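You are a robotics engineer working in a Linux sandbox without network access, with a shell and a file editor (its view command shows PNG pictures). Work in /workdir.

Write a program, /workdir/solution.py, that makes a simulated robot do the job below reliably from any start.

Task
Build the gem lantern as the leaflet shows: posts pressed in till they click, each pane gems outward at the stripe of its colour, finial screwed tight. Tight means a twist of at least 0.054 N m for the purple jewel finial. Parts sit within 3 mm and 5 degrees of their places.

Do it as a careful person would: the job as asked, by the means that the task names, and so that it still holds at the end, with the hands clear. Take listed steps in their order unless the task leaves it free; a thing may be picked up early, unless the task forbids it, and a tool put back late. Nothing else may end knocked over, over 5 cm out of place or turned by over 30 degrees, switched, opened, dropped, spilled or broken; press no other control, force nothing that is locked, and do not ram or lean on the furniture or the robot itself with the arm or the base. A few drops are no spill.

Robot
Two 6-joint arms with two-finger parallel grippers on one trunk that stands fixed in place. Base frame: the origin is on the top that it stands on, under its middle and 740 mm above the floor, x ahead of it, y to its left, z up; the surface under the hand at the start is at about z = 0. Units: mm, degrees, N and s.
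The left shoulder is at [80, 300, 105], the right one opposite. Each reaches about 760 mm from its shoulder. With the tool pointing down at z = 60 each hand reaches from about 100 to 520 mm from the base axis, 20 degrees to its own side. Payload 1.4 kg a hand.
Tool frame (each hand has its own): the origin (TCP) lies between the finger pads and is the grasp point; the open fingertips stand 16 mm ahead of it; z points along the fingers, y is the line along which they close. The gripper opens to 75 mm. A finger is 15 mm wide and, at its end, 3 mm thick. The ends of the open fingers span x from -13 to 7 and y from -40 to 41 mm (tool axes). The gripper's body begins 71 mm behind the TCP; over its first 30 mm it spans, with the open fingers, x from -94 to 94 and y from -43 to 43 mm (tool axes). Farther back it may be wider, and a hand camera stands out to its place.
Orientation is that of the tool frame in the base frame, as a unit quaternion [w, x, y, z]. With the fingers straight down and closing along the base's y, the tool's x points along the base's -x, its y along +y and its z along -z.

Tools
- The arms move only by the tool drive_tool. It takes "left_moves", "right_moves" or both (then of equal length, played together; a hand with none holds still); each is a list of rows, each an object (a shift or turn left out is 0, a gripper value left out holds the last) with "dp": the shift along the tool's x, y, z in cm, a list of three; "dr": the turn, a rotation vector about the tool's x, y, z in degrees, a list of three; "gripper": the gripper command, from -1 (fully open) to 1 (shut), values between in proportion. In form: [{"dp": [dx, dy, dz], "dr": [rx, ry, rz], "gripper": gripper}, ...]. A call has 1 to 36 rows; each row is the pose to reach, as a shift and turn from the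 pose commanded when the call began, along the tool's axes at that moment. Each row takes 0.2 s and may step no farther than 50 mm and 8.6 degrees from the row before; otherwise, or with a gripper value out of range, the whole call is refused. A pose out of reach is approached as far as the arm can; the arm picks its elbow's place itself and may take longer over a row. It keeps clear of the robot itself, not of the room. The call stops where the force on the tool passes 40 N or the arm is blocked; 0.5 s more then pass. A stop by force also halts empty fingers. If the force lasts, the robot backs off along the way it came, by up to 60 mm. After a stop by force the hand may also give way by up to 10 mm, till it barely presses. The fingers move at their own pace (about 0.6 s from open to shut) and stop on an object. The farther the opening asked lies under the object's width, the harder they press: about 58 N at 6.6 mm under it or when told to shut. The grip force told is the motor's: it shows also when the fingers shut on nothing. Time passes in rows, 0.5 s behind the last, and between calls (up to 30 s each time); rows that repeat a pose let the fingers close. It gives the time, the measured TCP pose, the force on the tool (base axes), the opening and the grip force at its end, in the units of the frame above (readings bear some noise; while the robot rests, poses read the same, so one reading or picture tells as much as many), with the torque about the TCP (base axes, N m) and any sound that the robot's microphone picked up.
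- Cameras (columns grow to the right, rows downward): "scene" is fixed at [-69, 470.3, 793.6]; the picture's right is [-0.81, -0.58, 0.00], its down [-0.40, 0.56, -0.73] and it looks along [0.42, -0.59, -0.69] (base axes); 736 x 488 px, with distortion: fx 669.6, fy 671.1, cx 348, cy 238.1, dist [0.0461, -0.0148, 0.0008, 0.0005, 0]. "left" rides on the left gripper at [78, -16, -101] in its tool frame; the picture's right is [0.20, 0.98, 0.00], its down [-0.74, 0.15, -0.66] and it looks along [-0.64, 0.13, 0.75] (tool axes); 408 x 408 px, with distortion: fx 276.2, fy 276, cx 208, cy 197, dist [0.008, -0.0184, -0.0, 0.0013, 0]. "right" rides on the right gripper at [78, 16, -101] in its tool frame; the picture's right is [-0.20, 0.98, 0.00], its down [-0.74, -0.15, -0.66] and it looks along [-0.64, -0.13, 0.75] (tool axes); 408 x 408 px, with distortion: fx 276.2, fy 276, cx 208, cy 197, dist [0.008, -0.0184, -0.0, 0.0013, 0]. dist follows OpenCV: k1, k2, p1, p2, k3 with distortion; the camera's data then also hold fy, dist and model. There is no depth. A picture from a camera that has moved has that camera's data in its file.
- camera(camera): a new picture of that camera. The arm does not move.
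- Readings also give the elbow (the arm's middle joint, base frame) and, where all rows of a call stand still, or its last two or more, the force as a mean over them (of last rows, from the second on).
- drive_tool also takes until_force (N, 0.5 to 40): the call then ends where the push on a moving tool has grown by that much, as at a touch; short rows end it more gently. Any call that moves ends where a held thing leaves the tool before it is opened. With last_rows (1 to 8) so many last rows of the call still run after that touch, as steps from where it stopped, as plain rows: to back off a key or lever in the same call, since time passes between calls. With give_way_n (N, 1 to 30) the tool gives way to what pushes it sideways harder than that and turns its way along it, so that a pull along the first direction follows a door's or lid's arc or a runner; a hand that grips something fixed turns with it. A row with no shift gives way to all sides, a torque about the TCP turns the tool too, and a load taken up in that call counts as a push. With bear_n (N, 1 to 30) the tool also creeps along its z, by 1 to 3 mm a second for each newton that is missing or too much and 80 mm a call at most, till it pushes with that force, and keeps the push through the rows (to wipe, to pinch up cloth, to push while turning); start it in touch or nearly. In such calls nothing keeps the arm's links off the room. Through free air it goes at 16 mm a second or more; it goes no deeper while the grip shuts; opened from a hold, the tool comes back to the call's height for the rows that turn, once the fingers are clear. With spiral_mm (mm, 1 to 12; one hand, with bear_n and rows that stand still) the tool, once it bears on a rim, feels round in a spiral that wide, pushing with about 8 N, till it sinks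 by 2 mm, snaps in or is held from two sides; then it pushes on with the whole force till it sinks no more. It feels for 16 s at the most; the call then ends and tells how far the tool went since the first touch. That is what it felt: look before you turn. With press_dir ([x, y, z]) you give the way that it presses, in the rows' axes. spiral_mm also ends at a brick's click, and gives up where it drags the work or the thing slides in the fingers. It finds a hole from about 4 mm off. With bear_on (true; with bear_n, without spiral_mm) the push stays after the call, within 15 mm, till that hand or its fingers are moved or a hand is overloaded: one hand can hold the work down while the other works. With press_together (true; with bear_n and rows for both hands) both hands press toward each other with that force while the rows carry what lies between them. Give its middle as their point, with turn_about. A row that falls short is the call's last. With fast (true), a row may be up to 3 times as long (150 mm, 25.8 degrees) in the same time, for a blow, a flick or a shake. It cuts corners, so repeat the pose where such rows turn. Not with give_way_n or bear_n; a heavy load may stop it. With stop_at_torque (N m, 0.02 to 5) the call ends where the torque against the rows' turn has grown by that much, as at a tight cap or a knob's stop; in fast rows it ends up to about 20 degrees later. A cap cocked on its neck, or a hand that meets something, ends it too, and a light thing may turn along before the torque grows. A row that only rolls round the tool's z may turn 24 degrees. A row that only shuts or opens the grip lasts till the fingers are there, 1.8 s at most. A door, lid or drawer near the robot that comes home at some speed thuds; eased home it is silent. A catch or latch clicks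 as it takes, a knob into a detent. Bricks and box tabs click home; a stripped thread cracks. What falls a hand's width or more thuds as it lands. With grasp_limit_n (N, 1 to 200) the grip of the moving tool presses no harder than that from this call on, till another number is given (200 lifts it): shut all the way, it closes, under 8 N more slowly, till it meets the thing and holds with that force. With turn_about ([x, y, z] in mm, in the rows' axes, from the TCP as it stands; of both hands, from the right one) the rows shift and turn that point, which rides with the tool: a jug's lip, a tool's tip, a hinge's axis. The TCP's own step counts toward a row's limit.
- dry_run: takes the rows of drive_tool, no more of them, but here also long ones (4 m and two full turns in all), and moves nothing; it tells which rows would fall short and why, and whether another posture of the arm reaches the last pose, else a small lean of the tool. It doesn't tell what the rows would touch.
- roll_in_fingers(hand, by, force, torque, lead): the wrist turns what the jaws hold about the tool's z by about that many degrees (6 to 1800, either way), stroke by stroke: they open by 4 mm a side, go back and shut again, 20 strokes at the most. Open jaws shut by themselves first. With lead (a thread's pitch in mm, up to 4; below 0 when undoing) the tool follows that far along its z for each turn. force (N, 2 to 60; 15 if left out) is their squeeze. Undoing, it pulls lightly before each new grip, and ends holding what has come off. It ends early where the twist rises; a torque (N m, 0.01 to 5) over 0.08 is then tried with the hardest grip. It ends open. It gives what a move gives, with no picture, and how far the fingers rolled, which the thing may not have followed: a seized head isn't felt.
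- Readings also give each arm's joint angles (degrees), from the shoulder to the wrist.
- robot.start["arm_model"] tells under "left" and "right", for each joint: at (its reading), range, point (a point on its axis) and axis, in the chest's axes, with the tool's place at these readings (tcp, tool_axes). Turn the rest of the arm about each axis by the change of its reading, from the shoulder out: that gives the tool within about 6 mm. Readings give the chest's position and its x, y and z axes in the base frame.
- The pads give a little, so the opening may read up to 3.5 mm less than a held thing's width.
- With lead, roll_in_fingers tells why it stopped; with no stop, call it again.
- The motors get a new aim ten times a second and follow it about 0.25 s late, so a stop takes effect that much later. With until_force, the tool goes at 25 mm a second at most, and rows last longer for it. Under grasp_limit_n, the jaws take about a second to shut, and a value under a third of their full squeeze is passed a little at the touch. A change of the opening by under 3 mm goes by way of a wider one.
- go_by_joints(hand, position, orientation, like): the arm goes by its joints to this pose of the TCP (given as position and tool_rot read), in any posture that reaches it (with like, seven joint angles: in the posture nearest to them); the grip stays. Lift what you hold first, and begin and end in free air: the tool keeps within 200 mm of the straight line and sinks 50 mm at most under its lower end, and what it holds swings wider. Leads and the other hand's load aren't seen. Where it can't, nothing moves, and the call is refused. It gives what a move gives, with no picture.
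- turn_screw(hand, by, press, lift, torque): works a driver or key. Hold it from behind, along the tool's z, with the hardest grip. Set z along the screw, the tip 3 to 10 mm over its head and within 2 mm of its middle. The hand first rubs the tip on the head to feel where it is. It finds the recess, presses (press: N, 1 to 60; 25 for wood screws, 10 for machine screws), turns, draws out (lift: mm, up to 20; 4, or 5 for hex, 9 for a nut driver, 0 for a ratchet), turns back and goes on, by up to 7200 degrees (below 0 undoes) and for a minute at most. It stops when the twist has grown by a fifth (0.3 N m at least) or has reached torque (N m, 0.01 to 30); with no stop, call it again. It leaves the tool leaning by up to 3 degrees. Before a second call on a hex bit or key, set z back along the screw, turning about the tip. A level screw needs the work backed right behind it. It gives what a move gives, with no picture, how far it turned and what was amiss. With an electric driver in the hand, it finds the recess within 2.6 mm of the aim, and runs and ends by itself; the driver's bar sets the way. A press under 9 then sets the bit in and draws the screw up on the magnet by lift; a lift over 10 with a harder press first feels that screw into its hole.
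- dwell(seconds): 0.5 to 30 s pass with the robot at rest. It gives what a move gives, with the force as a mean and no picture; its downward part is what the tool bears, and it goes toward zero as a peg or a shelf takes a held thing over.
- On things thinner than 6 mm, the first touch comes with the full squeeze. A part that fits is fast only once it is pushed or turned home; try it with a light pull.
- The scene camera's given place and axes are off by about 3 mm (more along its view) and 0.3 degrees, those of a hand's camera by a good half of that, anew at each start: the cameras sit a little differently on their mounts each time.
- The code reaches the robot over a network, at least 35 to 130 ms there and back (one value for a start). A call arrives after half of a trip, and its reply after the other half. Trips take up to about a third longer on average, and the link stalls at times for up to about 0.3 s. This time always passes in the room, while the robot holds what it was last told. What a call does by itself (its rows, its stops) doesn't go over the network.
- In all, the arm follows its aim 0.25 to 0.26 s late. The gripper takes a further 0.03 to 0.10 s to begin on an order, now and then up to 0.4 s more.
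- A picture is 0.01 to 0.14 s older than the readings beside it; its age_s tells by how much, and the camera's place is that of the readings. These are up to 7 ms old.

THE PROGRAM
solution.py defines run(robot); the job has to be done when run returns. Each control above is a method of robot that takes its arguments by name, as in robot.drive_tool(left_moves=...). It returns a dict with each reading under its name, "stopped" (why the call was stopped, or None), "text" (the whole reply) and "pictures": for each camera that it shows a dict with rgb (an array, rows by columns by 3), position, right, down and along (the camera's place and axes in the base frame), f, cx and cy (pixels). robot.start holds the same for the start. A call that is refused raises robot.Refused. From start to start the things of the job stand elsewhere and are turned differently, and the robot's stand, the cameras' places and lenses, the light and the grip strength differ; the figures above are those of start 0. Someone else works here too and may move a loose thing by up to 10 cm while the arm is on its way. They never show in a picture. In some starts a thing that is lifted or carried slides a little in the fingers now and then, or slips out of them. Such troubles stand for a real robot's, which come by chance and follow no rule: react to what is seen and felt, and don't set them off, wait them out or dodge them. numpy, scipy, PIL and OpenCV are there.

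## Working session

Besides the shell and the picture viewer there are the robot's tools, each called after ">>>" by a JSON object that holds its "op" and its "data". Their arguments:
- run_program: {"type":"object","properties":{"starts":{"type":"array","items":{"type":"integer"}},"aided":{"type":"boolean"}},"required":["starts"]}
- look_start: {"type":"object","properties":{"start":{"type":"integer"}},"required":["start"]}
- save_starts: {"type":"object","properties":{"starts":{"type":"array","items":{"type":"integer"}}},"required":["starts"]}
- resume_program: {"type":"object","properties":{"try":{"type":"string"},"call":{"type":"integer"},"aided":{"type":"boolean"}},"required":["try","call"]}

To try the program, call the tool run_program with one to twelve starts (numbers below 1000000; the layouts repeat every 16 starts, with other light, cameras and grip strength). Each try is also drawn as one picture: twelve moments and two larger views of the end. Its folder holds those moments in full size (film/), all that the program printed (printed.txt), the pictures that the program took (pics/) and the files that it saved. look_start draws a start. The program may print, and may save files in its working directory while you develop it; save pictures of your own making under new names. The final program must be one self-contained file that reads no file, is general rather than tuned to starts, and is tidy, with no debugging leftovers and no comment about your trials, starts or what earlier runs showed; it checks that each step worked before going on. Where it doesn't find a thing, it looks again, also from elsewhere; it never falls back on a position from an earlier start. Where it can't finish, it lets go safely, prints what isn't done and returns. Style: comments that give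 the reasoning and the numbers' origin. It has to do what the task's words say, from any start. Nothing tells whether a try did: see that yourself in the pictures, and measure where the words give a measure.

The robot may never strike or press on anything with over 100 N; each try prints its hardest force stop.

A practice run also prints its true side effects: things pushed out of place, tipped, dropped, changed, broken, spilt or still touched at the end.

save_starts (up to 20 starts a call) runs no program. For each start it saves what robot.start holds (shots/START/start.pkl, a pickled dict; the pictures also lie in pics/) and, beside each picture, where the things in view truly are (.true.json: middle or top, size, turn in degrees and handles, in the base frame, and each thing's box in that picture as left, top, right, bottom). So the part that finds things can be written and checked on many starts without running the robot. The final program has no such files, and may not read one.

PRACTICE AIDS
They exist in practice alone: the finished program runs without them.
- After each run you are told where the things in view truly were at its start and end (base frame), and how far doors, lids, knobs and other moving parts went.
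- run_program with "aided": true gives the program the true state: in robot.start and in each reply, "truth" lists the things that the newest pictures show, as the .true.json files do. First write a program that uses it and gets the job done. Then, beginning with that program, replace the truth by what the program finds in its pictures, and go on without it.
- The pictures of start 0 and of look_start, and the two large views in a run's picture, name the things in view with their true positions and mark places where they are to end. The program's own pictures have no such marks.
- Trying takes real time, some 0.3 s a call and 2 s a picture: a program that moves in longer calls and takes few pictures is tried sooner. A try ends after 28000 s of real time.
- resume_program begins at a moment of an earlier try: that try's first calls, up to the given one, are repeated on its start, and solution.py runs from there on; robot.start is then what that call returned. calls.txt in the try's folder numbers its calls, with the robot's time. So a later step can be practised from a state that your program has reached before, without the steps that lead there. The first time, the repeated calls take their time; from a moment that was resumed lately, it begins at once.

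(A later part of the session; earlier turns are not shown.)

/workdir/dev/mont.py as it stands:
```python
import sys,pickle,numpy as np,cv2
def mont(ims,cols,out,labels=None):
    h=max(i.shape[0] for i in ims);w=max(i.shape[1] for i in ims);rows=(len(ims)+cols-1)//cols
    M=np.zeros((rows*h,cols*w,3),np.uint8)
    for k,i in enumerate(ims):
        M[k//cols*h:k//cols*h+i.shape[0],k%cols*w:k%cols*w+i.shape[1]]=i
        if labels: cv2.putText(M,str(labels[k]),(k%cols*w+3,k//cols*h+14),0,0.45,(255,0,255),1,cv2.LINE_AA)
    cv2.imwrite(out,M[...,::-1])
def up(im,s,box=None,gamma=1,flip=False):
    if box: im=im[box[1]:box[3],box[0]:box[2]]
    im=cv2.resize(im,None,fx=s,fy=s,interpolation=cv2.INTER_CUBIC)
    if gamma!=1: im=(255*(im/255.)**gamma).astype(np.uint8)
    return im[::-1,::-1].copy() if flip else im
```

```bash
cd /workdir; cat src/7*.py
```

```text
# ---------------------------------------------------------------- finding things

def grid(*axes):
    """All combinations of some lists of values, one flat array for each list."""
    return [values.ravel() for values in np.meshgrid(*axes, indexing="ij")]


def top_view(picture, camera, xs, ys, height):
    """The picture's log colours on a level plane, and where the picture covers that plane."""
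    points = np.stack(np.broadcast_arrays(xs[:, None], ys[None, :], float(height)), -1)
    local = carry(inv(camera), points)
    pixels = picture.pixel(local)
    return sample(picture.tone, pixels), picture.holds(pixels) & (local[..., 2] > 30), points


def plinth_in(picture, camera):
    """The plinth's pose in the camera's parent frame, from the pattern of its four stripes."""
    cell = 3.0
    xs, ys = np.arange(-300, 700, cell), np.arange(-700, 700, cell)
    tone, covered, _ = top_view(picture, camera, xs, ys, PLINTH_TOP)
    hue = tone[..., 1:] - cv2.blur(tone[..., 1:], (61, 61)) / 2
    maps = {}
    for colour in STRIPE_YAW:
        own = PAINT_TONE[PAINTS.index(colour), 1:] - [0.04, 0.1]
        likeness = np.clip(hue @ own / (own @ own) * 2 - 0.5, 0, 1) * (unit(hue) @ unit(own) > 0.85)
        maps[colour] = (likeness * covered).astype(np.float32)
    grid = np.stack(np.meshgrid(*[np.arange(-30, 31) * cell] * 2, indexing="ij"), -1)
    best = (0.0, None)
    for yaw in range(0, 360, 6):
        total = 0
        for colour, side in STRIPE_YAW.items():
            u, v = np.moveaxis(np.abs(grid @ yawed(yaw + side)[:2, :2] - [57, 0]), -1, 0)
            stripe, around = (u < 7) & (v < 30), (u < 16) & (v < 42)
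            kernel = stripe / stripe.sum() - (around & ~stripe) / (around & ~stripe).sum()
            total = total + np.maximum(cv2.filter2D(maps[colour], -1, kernel), 0)
        i, j = np.unravel_index(total.argmax(), total.shape)
        if total[i, j] > best[0]:
            best = total[i, j], shift(xs[i], ys[j], PLINTH_TOP) @ yawed(yaw)
    return best[1] if best[0] > 1.3 else None


# For each kind of part: the radius of the patch that it makes from above, and its attitudes at rest.
# A lying finial rests on its girdle, or on girdle and collar.
PATCH = {"candle": 19, "post": 16, "pane": 38, "roof": 58, "finial": 11}
ATTITUDES = {"candle": [(0, [0]), (90, range(0, 360, 24))],
             "post": [(0, range(0, 90, 30)), (90, range(0, 360, 15))],
             "pane": [(90, range(0, 180, 15)), (-90, range(0, 180, 15))],
             "roof": [(0, range(0, 90, 15))],
             "finial": [(0, [0, 22]), (72, range(0, 360, 30)), (90, range(0, 360, 30))]}


def ring_mean(values, weights, inner, outer):
    """The weighted mean between two radii round each cell, and the mean weight there."""
    span = np.arange(-int(outer), int(outer) + 1)
    radius = np.hypot(*np.meshgrid(span, span))
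    ring = ((radius >= inner) & (radius <= outer)).astype(np.float32)
    total, weight = (cv2.filter2D(image.astype(np.float32), -1, ring / ring.sum(),
                                  borderType=cv2.BORDER_CONSTANT) for image in (values * weights, weights))
    return total / np.maximum(weight, 0.01), weight


def patches_in(view, part, nearest):
    """Places where bare table or board should be, but something of a part's colour and size is.

    The search begins at x = nearest. The clearest patches come first.
    """
    picture, camera, scene = view
    cell = 3.0
    radius = PATCH[part.kind] / cell
    tone, covered, points = top_view(picture, camera, np.arange(nearest, 330, cell),
                                     np.arange(-640, 480, cell), 25)
    expected = np.full(covered.shape, -1)
    expected[covered] = cast(scene, at(camera), points[covered] - at(camera))[1][:, 3]
    bare, odd, tint = np.zeros(covered.shape, bool), np.zeros_like(tone), np.zeros(3)
    for paint in map(PAINTS.index, ("room", "wood")):
        area = ndimage.binary_erosion(expected == paint)
        if area.sum() > 4 * np.pi * radius**2 + 500:
            usual = np.median(tone[area], 0)
            odd[area], tint = tone[area] - usual, usual - PAINT_TONE[paint]
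        else:
            odd[area] = tone[area] - tint - PAINT_TONE[paint]
        bare |= area
    # Shadows and grain are wider than the part, so a wide median takes them out.
    coarse = cv2.medianBlur(np.clip(odd * 100 + 128, 0, 255).astype(np.uint8), 2 * int(3 * radius) + 1)
    unusual = np.clip(norm((odd - (coarse - 128.0) / 100) / [0.09, 0.04, 0.045]) - 1, 0, 1)
    alike = 0
    for paint in {solid.paint for solid in part.shape.solids if solid.radius > 14}:
        leeway = 0.07 + 0.3 * norm(PAINT_TONE[paint, 1:])
        distance = norm((tone - tint - PAINT_TONE[paint]) / [0.45, leeway, leeway])
        alike = np.maximum(alike, np.clip(2.3 - distance, 0, 1))
    inside, seen = ring_mean(unusual * alike, bare, 0, radius)
    around, free = ring_mean(unusual * alike, bare, 1.6 * radius, 2.8 * radius)
    strength = (inside - 1.5 * around) * np.sqrt(np.maximum(seen, 0)) * (0.7 + 0.3 * free)
    patches = []
    while strength.max() > 0.22 and len(patches) < 6:
        patches.append(points[np.unravel_index(strength.argmax(), strength.shape)])
        strength[norm(points - patches[-1]) < 40 + PATCH[part.kind]] = 0
    return patches


def over_board(points):
    """How far points lie inside the board's outline; negative outside."""
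    x, y = points[..., 0], points[..., 1]
    return np.min([x - BOARD_X[0], BOARD_X[1] - x, y - BOARD_Y[0], BOARD_Y[1] - y], 0)


def resting(shape, pose):
    """The pose, raised or lowered until the shape touches the table or the board."""
    points = carry(pose, np.vstack([shape.point, shape.corners]))
    return shift(0, 0, (BOARD_TOP * (over_board(points) > 0) - points[:, 2]).max()) @ pose


def guesses_at(part, eye, patch):
    """Poses in which a part may rest so that its middle is seen in line with a patch."""
    shape, guesses = part.shape, []
    inward = [over_board(patch + step) - over_board(patch) for step in np.eye(3)]
    on_edge = abs(over_board(patch)) < PATCH[part.kind] + 15
    floors = (0, BOARD_TOP) if on_edge else (BOARD_TOP * (over_board(patch) > 0),)
    for tilt, yaws in ATTITUDES[part.kind]:
        stances = [(np.eye(4), floor) for floor in floors]
        if on_edge and tilt == 0:
            # Half on the board and half on the table, it leans away from the board.
            lean = np.degrees(BOARD_TOP / (1.4 * PATCH[part.kind]))
            stances.append((turn(np.cross(inward, UP) * lean), 0))
        for (lean, floor), yaw in itertools.product(stances, yaws):
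            pose = lean @ yawed(yaw) @ about(1, tilt) @ shift(-shape.bulk)
            height = floor - carry(pose, shape.corners)[:, 2].min()
            guesses.append(shift(eye + (patch - eye) * (eye[2] - height) / (eye - patch)[2]) @ pose)
    return guesses


Fit = collections.namedtuple("Fit", "merit share pose")


def fit(view, shape, pose, sigma):
    """Fits a shape to one view, from a guess that is off by about sigma (mm and degrees)."""
    spread, total = np.diag(np.square(sigma)).astype(float), np.zeros(6)
    for step in range(3):
        edges = Edges(view.picture, view.camera, [(shape, pose), *view.scene], 0)
        if edges.count < 8:
            return Fit(0, 0, pose)
        move = edges.best_move(-total, spread, wide=step == 0)
        total += move
        pose = shift(move[:3]) @ pivot(edges.centre, turn(move[3:])) @ pose
    # An edge that is found scores up to 2.6; about 1 comes about by chance.
    merit = edges.score(move, 0.9) - edges.vote.sum() - 0.5 * np.sum((total / np.maximum(sigma, 0.01))**2)
    return Fit(merit, edges.share(move), pose)


def ranked(fits):
    return sorted(fits, key=lambda one: -one.merit)


def fits_at(view, part, patch):
    """How well each attitude of a part explains a patch, the best first."""
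    sigma = [3 + PATCH[part.kind] / 4] * 2 + [1, 3, 3, 8]
    return ranked(fit(view, part.shape, guess, sigma) for guess in guesses_at(part, at(view.camera), patch))


def face_hue(view, pose):
    """The colour of a pane's gems, as a direction, weighted by how much of them shows."""
    ys, zs = grid(np.linspace(-24, 24, 9), np.linspace(28, 90, 9))
    points = carry(pose, np.c_[np.full(len(ys), 3.0), ys, zs])
    pixels = view.picture.pixel(carry(inv(view.camera), points))
    shows = (cast(view.scene, at(view.camera), points - at(view.camera))[0] > 1) & view.picture.holds(pixels)
    hues = sample(view.picture.tone, pixels[None])[0, :, 1:] - PAINT_TONE[PAINTS.index("white"), 1:]
    return shows @ hues / len(shows)


class Scout:
    """Looks: gets its bearings, finds the parts and measures them from close by."""

    def __init__(self, world, arms):
        self.world, self.arms = world, arms

    def viewpoint(self, hand, points, distance, swing, ignore=None):
        """The cost and the joint angles of a hand's best view of some points.

        The tool points at the first from about this distance, `swing` degrees round from the
        arm's side.
        """
        world = self.world
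        toward = points[0] - at(world.links(hand)[0])
        yaws, pitches, extra = grid(np.arange(-90, 91, 15), np.arange(-30, 61, 10), (0, 40, 90, 150))
        poses = hold(points[0], np.degrees(np.arctan2(toward[1], toward[0])) + yaws, pitches)
        at(poses)[:] -= (distance + extra)[:, None] * poses[:, :3, 2]
        joints = world.joints_for(hand, poses)
        cost = np.abs(yaws - swing) / 30 + np.abs(pitches) / 25 + extra / 30
        # Parts that are not found yet stand up to 75 mm high.
        usable = np.flatnonzero((joint_room(joints) > 4) & (at(poses)[:, 2] > 100))
        if len(usable):
            gaps = Obstacles(world, hand, parked=True).hand_gap(joints[usable], FULL_OPEN)
            usable = usable[gaps > min(distance / 4, 39)]
        if not len(usable):
            return np.inf, None
        others = [(part.shape, world.pose(part)) for part in world.known() if part is not ignore]
        for point in points:
            cost[usable] += 3 * (cast(others, point, at(poses[usable] @ world.mount[hand]) - point)[0] < 1)
        best = usable[cost[usable].argmin()]
        return cost[best], joints[best]

    def look_at(self, points, distance, swing=0, ignore=None, hands=HANDS):
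        """A picture by the hand that gets the best view, or None if neither gets one."""
        options = {hand: self.viewpoint(hand, points, distance, swing, ignore) for hand in hands}
        hand = min(hands, key=lambda hand: options[hand][0] + norm(points[0] - at(self.world.tool(hand))) / 400)
        if options[hand][1] is None:
            return None
        self.arms[OTHER[hand]].park()
        self.arms[hand].travel(options[hand][1], FULL_OPEN)
        return self.world.look(hand)

    def close_ups(self, part, pose):
        """Pictures from two or three sides of a place where a part may be."""
        points = [carry(pose, part.shape.middle), carry(pose, [0, 0, 3])]
        for swing in (-45, 45, 0):
            picture = self.look_at(points, 90, swing, part)
            if picture:
                yield picture

    def sweep(self):
        """Pictures of the whole table, with the raised arms swung to ever other sides."""
        for heading in (PARKED[0], 35, -75):
            for arm in self.arms.values():
                arm.park(heading)
            yield self.world.snap("scene")

    def survey(self, near):
        """Pictures by the hands of one stretch of the table after another."""
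        xs, ys = grid((-170, 0, 170), range(-520, 400, 170))
        for point in sorted(np.c_[xs, ys, np.full(len(xs), 25.0)], key=lambda point: norm(point - near)):
            picture = self.look_at([point], 200)
            if picture:
                yield picture

    def get_bearings(self):
        """Finds the board by its plinth and learns the errors of both arms there."""
        world = self.world
        for hand, arm in self.arms.items():
            start = world.joints[hand]
            arm.follow(joint_path([start, raised(start, 20), PARKED])[0], FULL_OPEN)
        home = shift(0, 0, PLINTH_TOP)
        for picture in self.sweep():
            rough = plinth_in(picture, world.camera(picture))
            if rough is None:
                continue
            world.stand = home @ inv(rough) @ world.stand
            world.put(world.plinth, home, [12, 12, 0, 0, 0, 3])
            if (world.measure(picture, world.plinth) or 0) >= 0.55:
                break
        else:
            raise Stuck("the plinth is nowhere to be seen")
        world.stand = home @ inv(world.pose(world.plinth)) @ world.stand
        world.put(world.plinth, home, [0.3, 0.3, 0, 0, 0, 0.1])
        world.plinth.built = True
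        # Posts and panes are expected in the board's rack and holders; each is looked at before it
        # is taken.
        for post, y in zip(world.posts, RACK_Y):
            world.put(post, shift(RACK_X, y, RACK_TOP), [0.7, 0.7, 0.1, 0.3, 0.3, 1.5])
        self.fill_holders(STRIPE_YAW)
        world.measure(picture, world.plinth)
        world.measure(picture)
        views = [world.view(picture)]
        self.find_leaflet()
        for hand in HANDS:
            panes = np.array([HOLDER_X, SIDE[hand] * 250, 60])
            for point, distance, swing in ((at(home), 220, 0), (at(home), 150, 50), (at(home), 130, -50),
                                           (panes, 170, 0)):
                picture = self.look_at([point], distance, swing, world.plinth, [hand])
                views += [world.view(picture)] if picture else []
        hues = unit([sum(face_hue(view, pose) for view in views) for pose in HOLDERS])
        self.fill_holders(max(itertools.permutations(STRIPE_YAW), key=lambda colours: np.sum(
            hues * unit([PAINT_TONE[PAINTS.index(colour + " gems"), 1:] for colour in colours]))))

    def fill_holders(self, colours):
        for colour, pose in zip(colours, HOLDERS):
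            self.world.put(self.world.panes[colour], pose, [1, 1, 0.1, 0.1, 1.5, 0.7])

    def find_leaflet(self):
        """The leaflet stands somewhere behind the board, within reach of the wrists."""
        best = Fit(0, 0, shift(BOARD_X[1] + 20, 0, 0))
        for picture in self.sweep():
            view = self.world.view(picture)
            best = ranked([best, *(fit(view, LEAFLET, shift(x, y, 0), [15, 20, 0, 0, 0, 5])
                                   for x, y in zip(*grid((200, 255), range(-150, 151, 50))))])[0]
            if best.share > 0.65:
                break
        self.world.put(self.world.leaflet, best.pose, np.zeros(6))

    def find(self, part):
        """Searches for a part: at its hints, in the scene's pictures, and then with the hands."""
        world = self.world
        for pose, base in part.hints:
            if self.confirm(part, pose, base):
                return
        tried = []
        for picture in itertools.chain(self.sweep(), self.survey(at(part.hints[0][0]) if part.hints else 0)):
            view = world.view(picture)
            for sighting in ranked(fits_at(view, part, patch)[0]
                                   for patch in patches_in(view, part, world.stand[0, 3])):
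                place = carry(sighting.pose, part.shape.bulk)
                if sighting.merit > 7 and sighting.share > 0.62 and all(norm(place - old) > 25 for old in tried):
                    tried.append(place)
                    if self.examine(part, sighting.pose):
                        return
        raise Stuck(f"the {part.name} is nowhere to be seen")

    def confirm(self, part, pose, base):
        """Tells whether a part is at about a pose after all, and believes so if it is."""
        world = self.world
        world.put(part, pose, [2, 2, 2, 2, 2, 5], base)
        shares = []
        for picture in self.close_ups(part, pose):
            shares += filter(None, [world.track(picture, part)])
            if len(shares) == 2 or min(shares, default=1) < 0.45:
                break
        if shares and np.mean(shares) > 0.66:
            return True
        world.forget(part)
        return False

    def examine(self, part, rough):
        """Works out from close by whether a part is there and how it lies; believes so if it is."""
        world = self.world
        fits, seen = [], 0
        for picture in self.close_ups(part, rough):
            view = world.view(picture)
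            if seen:
                again = [fit(view, part.shape, old.pose, [2, 2, 1, 3, 3, 5]) for old in fits[:12]]
                fits = ranked(new._replace(merit=new.merit + old.merit) for old, new in zip(fits, again))
            else:
                place = carry(rough, part.shape.bulk)
                patches = [patch for patch in patches_in(view, part, world.stand[0, 3])
                           if 8 < norm((patch - place)[:2]) < 40]
                fits = ranked(one for patch in [place, *patches[:1]] for one in fits_at(view, part, patch))
            seen = seen + 1 if fits[0].share > 0.62 else 0
            if seen == 2:
                world.put(part, fits[0].pose, [2, 2, 1.5, 2, 2, 4])
                world.measure(picture, part)
                return True
        return False
```

```bash
cd /workdir; cat src/8*.py; cat dev/harness.py
```

```text
# ---------------------------------------------------------------- choosing hands and grasps

class Grip:
    """How a kind of part is held.

    `points` are places for the pads (forward, up), `yaws` suit its faces, `opening` is what the
    fingers come and go with, `squeeze` is in N, and `lift` frees it from where it is kept.
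    """

    def __init__(self, points, yaws, width, opening, squeeze, lift):
        self.yaws, self.width, self.opening = yaws, width, opening
        self.squeeze, self.lift = squeeze, lift
        variants = np.vstack([hold([ahead, 0, up], 0, np.arange(-60, 61, 5)) for ahead, up in points])
        self.grasps = yawed(yaws)[:, None] @ variants


GRIPS = {"candle": Grip([(0, 23)], np.arange(0, 360, 15), 38, 54, 25, 30),
         "post": Grip([(0, 85)], np.arange(0, 360, 90), 18, 34, 200, 30),
         "pane": Grip([(0, 64), (-14, 66), (-22, 72), (12, 72), (0, 84)], np.array([-90, 90]),
                      3.5, 16, 200, 34),
         "roof": Grip([(0, 46)], np.arange(0, 360, 90), 28, 46, 200, 30),
         "finial": Grip([(0, 20)], np.arange(0, 360, 45), 24, 42, 20, 25)}
# A place for a part: its pose relative to a base part, and from how high above it is entered.
Spot = collections.namedtuple("Spot", "base pose lift")
Move = collections.namedtuple("Move", "cost hand grasp spot")
SLOT_LIFT = POST_HEIGHT + 8


def lift_of(part):
    """How far a part has to rise from where it is now."""
    return SLOT_LIFT if part.kind == "pane" and part.base else GRIPS[part.kind].lift


def lifted(pose, height, lean=0.0):
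    """A part's pose some way above its rest.

    An upright hand can't reach as high as a pane has to go. The funnels let the pane lean as it
    enters; it is upright by the time a third of it is in the grooves.
    """
    return shift(UP * height) @ pose @ about(1, lean * np.clip((height - 60) / 40, 0, 1))


def best_lean(world, hand, pose, lift, grasps):
    """For each grasp, the lean that serves best on the way up, and the joints' room with it."""
    leans = np.array([0, -4, 4, -8, 8, -12, 12, -15, 15] if lift > 60 else [0])
    heights = (0, 60, 100, lift) if lift > 60 else (0, lift)
    room = np.array([np.min([joint_room(world.joints_for(hand, lifted(pose, height, lean) @ grasps))
                             for height in heights], 0) for lean in leans])
    best = (np.minimum(room, 5).T - np.abs(leans) / 10).argmax(-1)
    return leans[best], np.choose(best, room)


def grasp_costs(world, part, pose, lift, ignore=()):
    """How awkward each hand, yaw and pitch is for a part at a pose; infinite where impossible."""
    grip = GRIPS[part.kind]
    grasps = grip.grasps.reshape(-1, 4, 4)
    tools = pose @ grasps
    costs = np.full((len(HANDS), len(tools)), np.inf)
    for cost, hand in zip(costs, HANDS):
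        lean, room = best_lean(world, hand, pose, lift, grasps)
        usable = np.flatnonzero((room > 1) & (np.abs(tools[:, 2, 1]) < 0.4) & (tools[:, 2, 2] < -0.3))
        if len(usable):
            obstacles = Obstacles(world, hand, (part, *ignore), parked=True)
            joints = [world.joints_for(hand, shift(UP * z) @ tools[usable]) for z in (0, grip.lift)]
            gap = np.min([obstacles.hand_gap(rows, grip.opening) for rows in joints], 0)
            awkward = (((180 - tilt_of(tools[usable])) / 45)**2 + 3 * np.abs(tools[usable, 2, 1])
                       + (lean[usable] / 20)**2 + np.maximum(60 - joints[0][:, 2], 0) / 60
                       + 2 / room[usable] + 2 / np.maximum(gap, 1))
            cost[usable] = np.where(gap > 1.5, awkward, np.inf)
    return costs.reshape(len(HANDS), len(grip.yaws), -1)


def best_move(part, here, there, spot, any_yaw):
    """The best one grasp for both ends of a move, given the costs at each of them."""
    grip = GRIPS[part.kind]
    total = here[:, :, None] + there[:, None]
    if not any_yaw:
        total[:, ~np.eye(len(grip.yaws), dtype=bool)] = np.inf
    hand, first, second, variant = np.unravel_index(total.argmin(), total.shape)
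    return Move(total.min(), HANDS[hand], grip.grasps[first, variant],
                spot._replace(pose=spot.pose @ yawed(grip.yaws[second] - grip.yaws[first])))


def plan(world, part, goal, stops):
    """The cheapest chain of moves to a goal; the part may be set down at the stops on its way."""
    regrasp = 3.0  # cost of setting the part down and taking it anew
    spots = [goal, *stops]

    @functools.cache
    def costs_at(k):
        return grasp_costs(world, part, world.pose(spots[k].base) @ spots[k].pose, spots[k].lift)

    order = itertools.count()
    queue = [(0.0, next(order), None, [])]
    done = set()
    while queue:
        total, _, here, moves = heapq.heappop(queue)
        if here == 0:
            return moves
        if here in done:
            continue
        done.add(here)
        costs = costs_at(here) if moves else grasp_costs(world, part, world.pose(part), lift_of(part))
        for k, spot in enumerate(spots):
            symmetric = part.kind != "pane" and tilt_of(spot.pose) < 1
            move = best_move(part, costs, costs_at(k), spot, symmetric)
            if np.isfinite(move.cost):
                heapq.heappush(queue, (total + move.cost + regrasp * (k > 0), next(order), k, moves + [move]))
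            if k == 0 and move.cost < regrasp + 1:
                break
    return None


# ---------------------------------------------------------------- picking and placing

class Lost(Exception):
    """A part isn't where it was believed to be."""


class Transfer:
    """One hand takes one part to one spot."""

    def __init__(self, world, arm, part, move):
        self.world, self.arm, self.part = world, arm, part
        self.grasp, self.spot, self.grip = move.grasp, move.spot, GRIPS[part.kind]
        self.held_width = None

    def goal(self):
        return self.world.pose(self.spot.base) @ self.spot.pose

    def run(self):
        self.pick()
        getattr(self, "seat_" + self.part.kind)()
        self.release()

    def over(self, grasp):
        """The tool's pose straight above a grasp, with the fingertips clear of the part's top."""
        pose = self.world.pose(self.part)
        top = carry(pose, self.part.shape.corners)[:, 2].max()
        depth = top - carry(pose @ grasp, [0, 0, 2 * PAD])[2]
        return self.arm.reachable(shift(UP * (depth + 12)) @ pose @ grasp)

    def pick(self):
        world, arm, part = self.world, self.arm, self.part
        arm.travel(self.over(self.grasp), self.grip.opening)
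        world.look(arm.hand, part)
        arm.line(self.over(self.grasp))
        arm.line(world.pose(part) @ self.grasp, 10)
        world.look(arm.hand, part)
        arm.settle(world.pose(part) @ self.grasp, within=1.0)
        rest, lift = world.pose(part), lift_of(part)
        arm.grip(0, self.grip.squeeze, touching=True, rows=6)
        self.held_width = arm.width()
        if abs(self.held_width - self.grip.width) > 4:
            raise Lost
        # Flat pads set the part's place between them; along them it stays where it was seen.
        error = inv(arm.pose()) @ rest @ self.grasp
        error = shift(at(error) * [1, 0, 1]) @ turn(rotvec(error) * [0, 1, 0])
        world.attach(part, arm.hand, self.grasp @ inv(error), [0.6, 0.3, 0.6, 0.5, 0.8, 0.7])
        lean = best_lean(world, arm.hand, rest, lift, world.grasp(part))[0]
        self.bring([lifted(rest, lift * t, lean) for t in eased(int(lift / 6) + 4)])

    def bring(self, poses, touching=False):
        """Leads the held part through poses, one to a row."""
        grasp = self.world.grasp(self.part)
        aims = [self.arm.aim_for(pose @ grasp) for pose in poses]
        self.arm.drive(self.arm.rows_to(aims[0], 6) + aims[1:] + aims[-1:] * 2, touching=touching)

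    def hover(self, pose, *others):
        """Carries the part to a pose and looks how it sits in the fingers now."""
        world, arm = self.world, self.arm
        arm.travel(arm.reachable(pose @ world.grasp(self.part)))
        world.loosen(self.part, [0.7, 0.1, 1.0, 0.1, 1.0, 0.1])
        world.look(arm.hand, *others, self.part)
        world.look("scene", self.part)

    def height(self):
        """How far the part is above its goal."""
        return at(self.world.pose(self.part))[2] - at(self.goal())[2]

    def lower(self, height, aside=(0, 0)):
        """Lowers the part gently; tells whether it got there without meeting anything."""
        pose = shift(aside, height) @ self.goal() @ self.world.grasp(self.part)
        self.arm.line(pose, 3, touching=True)
        print("     lower", height, inv(self.goal())[:3] @ self.world.pose(self.part)[:, 3], self.arm.force())
        return self.height() - height + self.arm.force()[2] / 3 < 3.5

    def align(self, height, aside=(0, 0)):
        grasp = self.world.grasp(self.part)
        self.arm.settle(shift(aside, height) @ self.goal() @ grasp, at(inv(grasp)), 0.7)

    def press(self, force):
        """Pushes the part straight down with a force, from where it touches."""
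        arm = self.arm
        pose = lifted(self.goal(), min(self.height(), 2)) @ self.world.grasp(self.part)
        rows = arm.rows_to(arm.aim_for(pose, -force * UP, at(self.goal())), 3)
        arm.drive(rows + rows[-1:] * 2 + arm.rows_to(arm.aim_for(pose), 4, rows[-1]), touching=True)

    def seat_candle(self):
        self.hover(lifted(self.goal(), RECESS_DEPTH + 14))
        self.align(RECESS_DEPTH + 4)
        self.world.look(self.arm.hand, self.part)
        self.align(RECESS_DEPTH + 3)
        for height in (4, 2, 0, -2, -4):
            if not self.lower(height):
                break

    def seat_post(self):
        arm = self.arm
        self.hover(lifted(self.goal(), TENON + 12))
        arm.heard = ""
        for attempt in range(4):
            self.align(TENON + 3)
            if self.lower(TENON - 3.5) and self.lower(TENON - 8):
                break
            self.align(TENON + 3)
            arm.drive([arm.aim] * 3, bear_n=4, spiral_mm=4,
                      press_dir=(-arm.pose()[2, :3]).tolist())
            if self.height() < TENON - 5:
                break
        self.lower(0.5)
        for force in (8, 14, 22):
            if "snap" not in arm.heard:
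                self.press(force)

    def seat_pane(self):
        world, arm = self.world, self.arm
        lean = best_lean(world, arm.hand, self.goal(), SLOT_LIFT, world.grasp(self.part))[0]
        self.hover(lifted(self.goal(), SLOT_LIFT + 3, lean))

        def cornered(side, height, tip, outward):
            corner = [0, side * 39.5, 0]
            return (lifted(self.goal(), height, lean) @ shift(0, side * outward, 0)
                    @ pivot(corner, about(0, -side * tip)))

        grasp = world.grasp(self.part)
        side = max((-1, 1), key=lambda side: joint_room(
            world.joints_for(arm.hand, cornered(side, 104, 6, -2.5) @ grasp)))
        arm.settle(cornered(side, 104, 6, -2.5) @ grasp, at(inv(grasp)), 0.8)
        keys = np.array([(104, 6, -2.5), (96, 6, -2.5), (96, 6, 4), (95, 0, 4), (84, 0, 0)])
        steps = np.linspace(0, 4, 17)
        self.bring([cornered(side, *(np.interp(t, range(5), key) for key in keys.T)) for t in steps], True)
        print("     in", inv(self.goal())[:3] @ self.world.pose(self.part)[:, 3], self.arm.force())
        world.look(arm.hand, self.part)
        self.bring([lifted(self.goal(), 84 - 80 * t, lean) for t in eased(18)], True)
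        for height in (1, -1, -3):
            if not self.lower(height):
                break

    def seat_roof(self):
        self.hover(lifted(self.goal(), TRAY_DEPTH + 14))
        self.align(TRAY_DEPTH + 5)
        self.world.look(self.arm.hand, self.part)
        self.align(TRAY_DEPTH + 3)
        for height in (4, 2, 0, -2, -4):
            if not self.lower(height):
                break

    def release(self):
        world, arm, part = self.world, self.arm, self.part
        grasp = world.grasp(part)
        arm.grip(self.grip.opening)
        world.put(part, self.goal(), [0.7, 0.7, 1, 0.7, 0.7, 1], self.spot.base)
        arm.line(self.over(grasp), 10)
        world.look(arm.hand, part)


class Builder:
    def __init__(self, robot):
        self.world = World(robot)
        self.arms = {hand: Arm(self.world, hand) for hand in HANDS}
        self.scout = Scout(self.world, self.arms)

    def install(self, part, goal, stops=()):
        while True:
            moves = plan(self.world, part, goal, stops)
            print("PLAN", part.name, [(m.hand, round(m.cost, 1), round(180 - tilt_of(m.grasp))) for m in moves])
            self.arms[OTHER[moves[0].hand]].park()
            Transfer(self.world, self.arms[moves[0].hand], part, moves[0]).run()
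            if len(moves) == 1:
                part.built = True
                return


"""development wrapper: logs calls, pictures and beliefs"""
import glob,pickle,sys,os,time,types,traceback,json
import numpy as np
def load():
    src=''.join(open(f).read() for f in sorted(glob.glob('/workdir/src/*.py')))
    fn=os.path.abspath('all.py') if '/runs/' in os.getcwd() else '/workdir/tmp/all.py'
    open(fn,'w').write(src)
    m=types.ModuleType('sol');sys.modules['sol']=m;exec(compile(src,fn,'exec'),m.__dict__);return m
S=load()
np.set_printoptions(precision=1,suppress=True,linewidth=200)
def fmt(P): return '%s r%s'%(S.at(P).round(1),np.r_[np.degrees(P[:2,2]),S.yaw_of(P)].round(1))
class Rec:
    def __init__(s,robot,start=None,n0=0):
        s.r=robot;s.start=start or robot.start;s.Refused=robot.Refused;s.n=n0;s.pics=[];s.log=[];s.world=None;s.truth={};s.open=None
        s.note(robot.start);s.t0=time.time();pickle.dump(s.start,open('start.pkl','wb'))
    def note(s,r):
        for t in r.get('truth') or []:
            if isinstance(t,dict) and 'name' in t: s.truth[t['name']]=t
    def flush(s):
        if s.open is not None:
            w=s.world;d=s.open;s.open=None
            d['cam']=w.camera(S.Picture(d['camera'],d['data']));d['parts']={p.name:w.pose(p) for p in w.known()};d['belief']=belief(w);d['stand']=w.stand.copy()
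    def __getattr__(s,name):
        def call(**kw):
            s.flush()
            r=getattr(s.r,name)(**kw);s.n+=1;s.note(r)
            who='>'.join(f.name for f in traceback.extract_stack() if f.filename.endswith('all.py') and f.name not in('run','drive','snap','build','attempt'))
            s.log.append((s.n,name,kw,r))
            if name=='camera':
                c=kw['camera'];s.open=dict(n=s.n,camera=c,data=r['pictures'][c],truth=r.get('truth'),who=who);s.pics.append(s.open);print(s.n,'PIC',c,who)
            else:
                h=kw.get('hand') or ('left' if 'left_moves' in kw else 'right')
                extra=[l for l in r['text'].split('\n') if not l.startswith(('left_','right_','chest','time_s','head','left joints','right joints'))]
                f=r.get(h+'_mean force',r[h+'_contact_force'])
                print(s.n,h[0].upper(),who,len(kw.get(h+'_moves',[])),{k:v for k,v in kw.items() if 'moves' not in k} or '','t%.0f'%r['time_s'],np.array(r[h+'_position']),'F',np.array(f),'w',r[h+'_width'],'g%.0f'%r[h+'_gripper_force'],r['stopped'] or '',' '.join(extra)[:300])
            return r
        return call
def belief(w):
    return dict(state=w.state.copy(),spread=w.spread.astype(np.float64),stand=w.stand.copy(),mount=dict(w.mount),told=dict(w.told),joints=dict(w.joints),width=dict(w.width),
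        parts=[{k:(('part',v.name) if isinstance(v,S.Part) else v) for k,v in p.__dict__.items() if k!='shape'} for p in w.parts],
        extra={k:v for k,v in w.__dict__.items() if k in ('tint',)})
def restore(w,b):
    w.state=b['state'].copy();w.spread=b['spread'].copy();w.stand=b['stand'].copy();w.mount=dict(b['mount']);w.told=dict(b['told']);w.joints=dict(b['joints']);w.width=dict(b['width'])
    for p,d in zip(w.parts,b['parts']): p.__dict__.update({k:([q for q in w.parts if q.name==v[1]][0] if isinstance(v,tuple) and v and v[0]=='part' else v) for k,v in d.items()})
    w.__dict__.update(b.get('extra',{}))
def instrument(rec):
    W=S.World;init=W.__init__;meas=W.measure
    def i2(self,robot): init(self,robot);rec.world=self
    def m2(self,picture,part=None,*a,**k):
        before=self.pose(part) if part else None;c0=self.camera(picture)
        sh=meas(self,picture,part,*a,**k)
        if sh is not None:
            print('      ',part.name if part else 'board','%.2f'%sh,(fmt(self.pose(part))+' sd%s'%np.sqrt(np.diag(self.spread)[self.slot[part]]) if part else ''),'dcam',S.at(self.camera(picture))-S.at(c0))
        return sh
    W.__init__=i2;W.measure=m2
def session(robot,body,start=None,n0=0):
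    out=sys.stdout;sys.stdout=open('out.txt','w',1)
    rec=Rec(robot,start,n0);instrument(rec);c0=time.process_time()
    try: body(rec)
    except Exception: traceback.print_exc(file=sys.stdout);print(traceback.format_exc()[-400:],file=out)
    rec.flush();pickle.dump(dict(pics=rec.pics,log=rec.log),open('rec.pkl','wb'))
    print('calls',rec.n,'real %.0f'%(time.time()-rec.t0),'cpu %.0f'%(time.process_time()-c0),file=out)
    sys.stdout=out
    for l in open('out.txt'):
        if l.startswith(('Not','Done','!')): print(l.rstrip()[:200])
def true_pose(rec,part):
    O=[t for n,t in rec.truth.items() if 'project board' in n][0]['centre']
    t=[t for n,t in rec.truth.items() if part.name in n]
    if t: return S.shift(np.array(t[0]['centre'])-[O[0]-35,O[1],0])@S.yawed(t[0]['yaw'])@S.shift(0,0,-t[0]['size'][2]/2)
def checkpoint(rec,name,arms):
    rec.flush();pickle.dump(dict(n=rec.n,belief=belief(rec.world),aims={h:a.aim for h,a in arms.items()},start=rec.start,truth=rec.truth),open(f'ck_{name}.pkl','wb'));print('CK',name,rec.n)
def resumed(robot,path,body):
    c=pickle.load(open(glob.glob('/workdir/runs/'+path)[0],'rb'))
    def b(rec):
        rec.truth={**c['truth'],**rec.truth}
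        B=S.Builder(rec);restore(B.world,c['belief'])
        for h,a in B.arms.items(): a.aim=c['aims'][h]
        body(rec,B)
    session(robot,b,c['start'],c['n'])
```

View /workdir/start0/pics/000_scene.png

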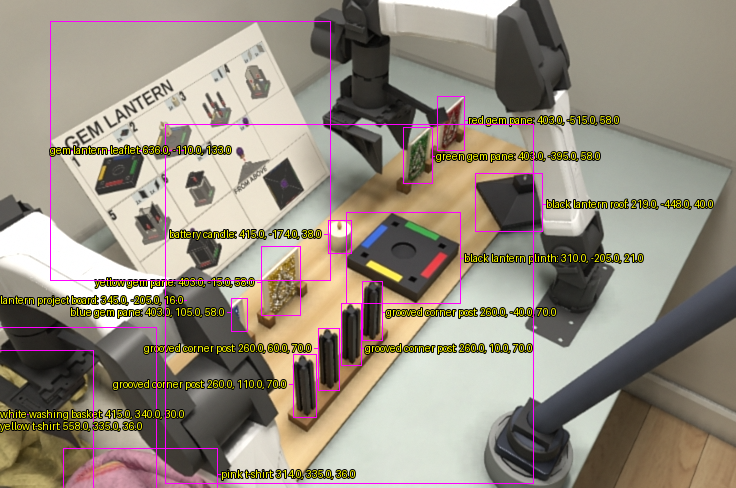

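```bash
cd /workdir; cat dev/lib.py dev/show.py; ls runs/015_start5 | head -20; cat runs/015_start5/solution.py 2>/dev/null; cat runs/016_start5/solution.py 2>/dev/null
```

```text
import glob,pickle,sys
exec(compile(''.join(open(f).read() for f in sorted(glob.glob('/workdir/src/*.py'))).replace('self.count = len(keep)','self.count = len(keep); self.kept = keep'),'/workdir/tmp/all.py','exec'))
open('/workdir/tmp/all.py','w').write(''.join(open(f).read() for f in sorted(glob.glob('/workdir/src/*.py'))))
from mont import mont,up
np.set_printoptions(precision=2,suppress=True,linewidth=170)
def overlay(pic,cam,scene,s=3,box=None,gamma=.7,bodies=None):
    im=up(pic.rgb,s,None,gamma).copy()
    for b,(sh,_) in enumerate(scene):
        if PAINTS[sh.solids[0].paint]=='robot' or (bodies is not None and b not in bodies): continue
        e=Edges(pic,cam,scene,b)
        if not e.count: continue
        e.search(5);ok=e._kernel(np.zeros(6),0.9).max(-1)>.2
        for p,o in zip(e.pixel,ok):
            cv2.circle(im,tuple(np.round(((p+.5)*s-.5)*8).astype(int).tolist()),max(6,int(2.5*s)),(0,255,255) if o else (255,0,0),-1,cv2.LINE_AA,3)
    if box is not None:
        box=[int(max(0,b*s)) for b in box];im=im[box[1]:box[3],box[0]:box[2]]
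    return im[::-1,::-1].copy() if pic.camera!='scene' else im
def fit_rel(pic,cam,scene,body,sig,movecam):
    "independent fit; moves the camera (movecam) or the body"
    sh,pose=scene[body];c=carry(pose,sh.middle)
    if movecam:
        J=np.eye(6);d=c-at(cam);J[:3,3:]=np.radians(np.cross(np.eye(3),d).T);S=J@np.diag(np.square(sig))@J.T
    else: S=np.diag(np.square(sig))*1.
    tot=np.zeros(6);sc=list(scene)
    for it in range(4):
        e=Edges(pic,cam,sc,body)
        if e.count<8: return None,0,None
        m=e.best_move(-tot,S,it==0);tot+=m
        M=shift(m[:3])@pivot(e.centre,turn(m[3:]))
        if movecam: cam=inv(M)@cam
        else: sc[body]=(sh,M@sc[body][1])
    return (cam if movecam else sc[body][1]),e.share(m),e
MOUNT0={h:np.array([[SIDE[h]*0.2034,-0.7385,-0.6428,77.6],[0.9791,SIDE[h]*0.1534,SIDE[h]*0.1335,-SIDE[h]*16.2],[0,-0.6565,0.7543,-100.6],[0,0,0,1]]) for h in HANDS}
def truth_things(s):
    import json
    T={}
    for c in ['scene','left','right']:
        for t in json.load(open(f'/workdir/shots/{s%16}/pics/000_{c}.true.json'))['things']: T[(t['name'],tuple(t.get('centre',[0])))]=t
    return list(T.values())
def static_scene(s):
    O=[t for t in truth_things(s) if 'plinth' in t['name']][0]['centre'];B=shift(O[0],O[1],0)
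    sc=[(BOARD,B)]+[(POST,B@shift(RACK_X,y,RACK_TOP)) for y in RACK_Y]
    sc+=[(pane_shape(c),B@shift(HOLDER_X,y,BOARD_TOP)@yawed(180)@about(1,2.)) for c,y in zip(('blue','yellow','green','red'),HOLDER_Y)]
    for t in truth_things(s):
        for k,sh,h in (('candle',CANDLE,57),('roof',ROOF,62),('finial',FINIAL,32)):
            if k in t['name']: sc.append((sh,shift(t['centre'])@yawed(t['yaw'])@shift(0,0,-h/2)))
    return sc
def own_mask(h,cam,w=75):
    T=cam@inv(MOUNT0[h]);return [(FINGER_MASK[s],T@shift(0,s*w/2,0)) for s in(-1,1)]+[(PALM_MASK,T)]
def edge_report(views,body,R=3.5,minn=15,filt=None):
    "views: (pic,cam,scene); prints for each model edge where the pictures put it"
    acc={}
    for p,cam,sc in views:
        b=body(sc) if callable(body) else body
        if b is None: continue
        sh,pose=sc[b];e=Edges(p,cam,sc,b)
        if not e.count: continue
        e.search(8)
        for i,k in enumerate(e.kept): acc.setdefault(sh.line[k],[]).append((e.rate[i,:3]@pose[:3,:3],e.offset[i],e.strength[i]))
    for ln in sorted(acc):
        v=acc[ln]
        if len(v)<minn: continue
        mid=sh.point[sh.line==ln].mean(0);d=sh.along[ln]
        if filt and not filt(sh.solid[ln],mid,d): continue
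        A,O,S=map(np.array,zip(*v));a=unit(np.cross(d,np.eye(3)[np.argmin(abs(d))]));b=np.cross(d,a)
        g=np.arange(-R,R+.01,.2);G=np.array([x*a+y*b for x in g for y in g])
        sc=np.array([np.log1p((S*np.exp(-.5*((O-(A@m)[:,None])/.6)**2)).max(1)/.08).mean() for m in G])-0.01*norm(G)**2
        m=G[sc.argmax()];w=np.linalg.eigvalsh(unit(A).T@unit(A)/len(A))
        print(sh.solid[ln],'mid',mid.round(1),'dir',d.round(1),'->',(mid+m).round(1),'n',len(v),'sc %.1f cond %.2f'%(sc.max(),w[1]**.5))
class FakeRobot:
    def __init__(s,start): s.start=start
def load_run(r):
    d=glob.glob(f'/workdir/runs/{r}') or sorted(glob.glob(f'/workdir/runs/{r}*'));R=pickle.load(open(d[0]+'/rec.pkl','rb'));R['start']=pickle.load(open(d[0]+'/start.pkl','rb'));return R
def world_at(R,n):
    d=[d for d in R['pics'] if d['n']<=n][-1];w=World(FakeRobot(R['start']));b=d['belief']
    w.state=b['state'].copy();w.spread=b['spread'].copy();w.stand=b['stand'].copy();w.mount=dict(b['mount']);w.told=dict(b['told']);w.joints=dict(b['joints']);w.width=dict(b['width'])
    for p,q in zip(w.parts,b['parts']): p.__dict__.update({k:([x for x in w.parts if x.name==v[1]][0] if isinstance(v,tuple) and v and v[0]=='part' else v) for k,v in q.items()})
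    return w,Picture(d['camera'],d['data'])
def ideal_world(s):
    w=World(FakeRobot(pickle.load(open(f'/workdir/shots/{s}/start.pkl','rb'))));T=truth_things(s)
    O=[t for t in T if 'plinth' in t['name']][0]['centre'];w.stand=shift(-O[0],-O[1],0)
    w.put(w.plinth,shift(0,0,33),[.1]*6)
    for p,y in zip(w.posts,RACK_Y): w.put(p,shift(RACK_X,y,RACK_TOP),[.1]*6)
    for c,y in zip(("blue", "yellow", "green", "red"), HOLDER_Y): w.put(w.panes[c],shift(HOLDER_X, y, BOARD_TOP) @ yawed(180)@about(1,2.),[.1]*6)
    t=[t for t in T if 'gem lantern leaflet' in t['name']]
    w.put(w.leaflet,w.stand@shift(t[0]['centre'][:2],0)@yawed(t[0]['yaw']+90)@shift(-96,0,0) if t else shift(215,20,0),[.1]*6)
    return w
def tune(make,par,views,sig,rounds=3,steps=(-1.2,-.6,-.25,.25,.6,1.2),fixed=()):
    "views: (pic,cam,scene) with the body first"
    def score(par):
        sh=make(**par);t=0
        for p,cam,sc in views:
            e=Edges(p,cam,[(sh,sc[0][1])]+sc[1:],0)
            if e.count: e.search(3);t+=(e.score(np.zeros(6),.6)-1.2*e.vote.sum())
        return t
    for r in range(rounds):
        sh=make(**par);shs=[]
        for p,cam,sc in views:
            sc[0]=(sh,sc[0][1]);P,s,e=fit_rel(p,cam,sc,0,sig,False);shs.append(round(s,2))
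            if P is not None: sc[0]=(sh,P)
        best=score(par);print(shs,round(best))
        for k in par:
            if k in fixed: continue
            c=[(score({**par,k:par[k]+d}),par[k]+d) for d in steps]+[(best,par[k])]
            best,par[k]=max(c)
        print({k:round(v,2) for k,v in par.items()})
    return par
"""show.py RUN n1 n2 ... [s=scale] [c=cols] [p=part (crop)] [r=radius px] [raw]"""
from lib import *
def part_shape(n):
    return pane_shape(n.split()[0]) if 'pane' in n else globals()[n.split()[0].upper()]
def scene_of(d):
    sc=[(BOARD,np.eye(4))]+[(part_shape(n),P) for n,P in d['parts'].items()]
    if d['camera']!='scene': sc+=own_mask(d['camera'],d['cam'],d['belief']['width'][d['camera']])
    return sc
if __name__=='__main__':
    o=dict(a.split('=') for a in sys.argv[2:] if '=' in a);ims=[];lab=[]
    for r in sys.argv[1].split(','):
        R=load_run(r);ns=[int(a) for a in sys.argv[2:] if a.lstrip('-').isdigit()]
        for a in sys.argv[2:]:
            if ':' in a: ns+=list(range(int(a.split(':')[0]),int(a.split(':')[1])+1))
        ns=[R['pics'][n]['n'] if n<0 else n for n in ns]
        for d in R['pics']:
            if ns and d['n'] not in ns: continue
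            p=Picture(d['camera'],d['data']);s=float(o.get('s',1.5));box=None
            if 'p' in o:
                n=[n for n in d['parts'] if o['p'] in n]
                if not n: continue
                pt=part_shape(n[0]).middle if 'z' not in o else np.array([0,0,float(o['z'])])
                c=p.pixel(carry(inv(d['cam'])@d['parts'][n[0]],pt));rr=float(o.get('r',80));c=np.clip(c,rr,p.size-rr);box=[c[0]-rr,c[1]-rr,c[0]+rr,c[1]+rr]
            elif d['camera']=='scene': s*=408/488
            ims.append(overlay(p,d['cam'],[] if 'raw' in sys.argv else scene_of(d),s,box,float(o.get('g',.7))));lab.append(f"{r[-7:]} {d['n']} {d['camera']}")
    mont(ims,int(o.get('c',3)),'/workdir/tmp/a.png',lab)
all.py
calls.txt
ck_five.pkl
ck_over.pkl
film
film.png
out.txt
pics
printed.txt
rec.pkl
solution.py
start.pkl
import sys; sys.path.insert(0,'/workdir/dev')
from harness import *
from sol import *
def body(rec,B):
    w=B.world;R=B.arms['right'];f=w.finial
    toward=-at(w.links('right')[0]);hd=np.degrees(np.arctan2(toward[1],toward[0]))
    def tr():
        w.snap('right');t=rec.truth['purple jewel finial'];r=rec.truth['black lantern roof']
        print('   TRUE',{k:v for k,v in t.items() if k not in('name','box','size')},r['centre'],r['yaw'],r['tilt'],'believed',fmt(w.pose(f)))
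    def tq(): print('      torque',w.reply['right_ft_torque'],[k for k in w.reply if 'torque' in k])
    yaw=np.round(wrap(0-yaw_of(w.pose(f)))/45)*45
    grasp=hold([0,0,20],yaw,30)
    spot=Spot(w.roof,shift(0,0,KNOB_TOP)@yawed(hd+45-yaw-yaw_of(w.pose(w.roof))),20)
    T=Transfer(w,R,f,Move(0,'right',grasp,spot));T.pick()
    for a in (-90,-45,0): T.hover(lifted(T.goal()@yawed(a),STUD+12),w.roof)
    T.align(STUD+3);w.look('right',w.roof,f);tr();T.align(STUD+2.5)
    checkpoint(rec,'over',B.arms)
    for h in (7,5,3,1):
        ok=T.lower(h);tr()
        if not ok: break
    for k in range(5):
        g=w.grasp(f);h=T.height()
        for third in range(3):
            aims=[R.aim_for(lifted(T.goal()@yawed(-30*third-7.5*i),h)@g,-2*UP,at(T.goal())) for i in range(1,5)]
            st=R.drive(R.rows_to(aims[0],6)+aims[1:]+aims[-1:]*2,touching=True,stop_at_torque=0.12);tq()
            if st: break
        tr()
        if st: break
        P=w.pose(f);R.grip(42);w.put(f,P,[1,1,1,.5,.5,5],w.roof);w.look('right',w.roof,f);tr()
        R.drive([R.aim_for(lifted(T.goal()@yawed(a),T.height())@grasp) for a in list(np.arange(-90,1,7.5))+[0,0]])
        w.look('right',w.roof,f);R.settle(lifted(T.goal(),T.height())@grasp,within=.7)
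        R.grip(0,12,touching=True,rows=6);w.attach(f,'right',grasp,[.5]*6);tq()
    R.grip(42);checkpoint(rec,'five',B.arms)
def run(robot): resumed(robot,'014*/ck_roof.pkl',body)
import sys; sys.path.insert(0,'/workdir/dev')
from harness import *
from sol import *
def body(rec,B):
    w=B.world;R=B.arms['right'];f=w.finial
    toward=-at(w.links('right')[0]);hd=np.degrees(np.arctan2(toward[1],toward[0]))
    def tr():
        t=rec.truth['purple jewel finial'];r=rec.truth['black lantern roof']
        print('   TRUE',t['centre'],t['yaw'],t['tilt'],t['foot_top_z'],r['centre'],r['yaw'],r['tilt'],'tq',w.reply['right_ft_torque'])
    h=5.0
    def tool(a): return hold(carry(w.pose(w.roof),[0,0,KNOB_TOP+20+h]),hd+a,30)
    for k in range(30):
        aims=[R.aim_for(tool(45))]*3
        R.drive(aims[:1]);R.grip(0,10,touching=True,rows=1)
        aims=[R.aim_for(tool(a)) for a in np.linspace(45,-45,13)[1:]]
        st=R.drive(R.rows_to(aims[0],6)+aims[1:]+aims[-1:],touching=True,stop_at_torque=0.08);tr()
        if st:
            for i in range(6): R.drive([R.aim],touching=True);tr()
            break
        h=max(0,rec.truth['purple jewel finial']['foot_top_z'][0]-179)
        R.drive([R.aim]+[R.aim_for(tool(a)) for a in list(np.linspace(-45,45,13)[1:])+[45]],36)
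        checkpoint(rec,'s%d'%k,B.arms)
    R.grip(42);tr();w.look('right',w.roof,f)
def run(robot): resumed(robot,'015*/ck_five.pkl',body)
```

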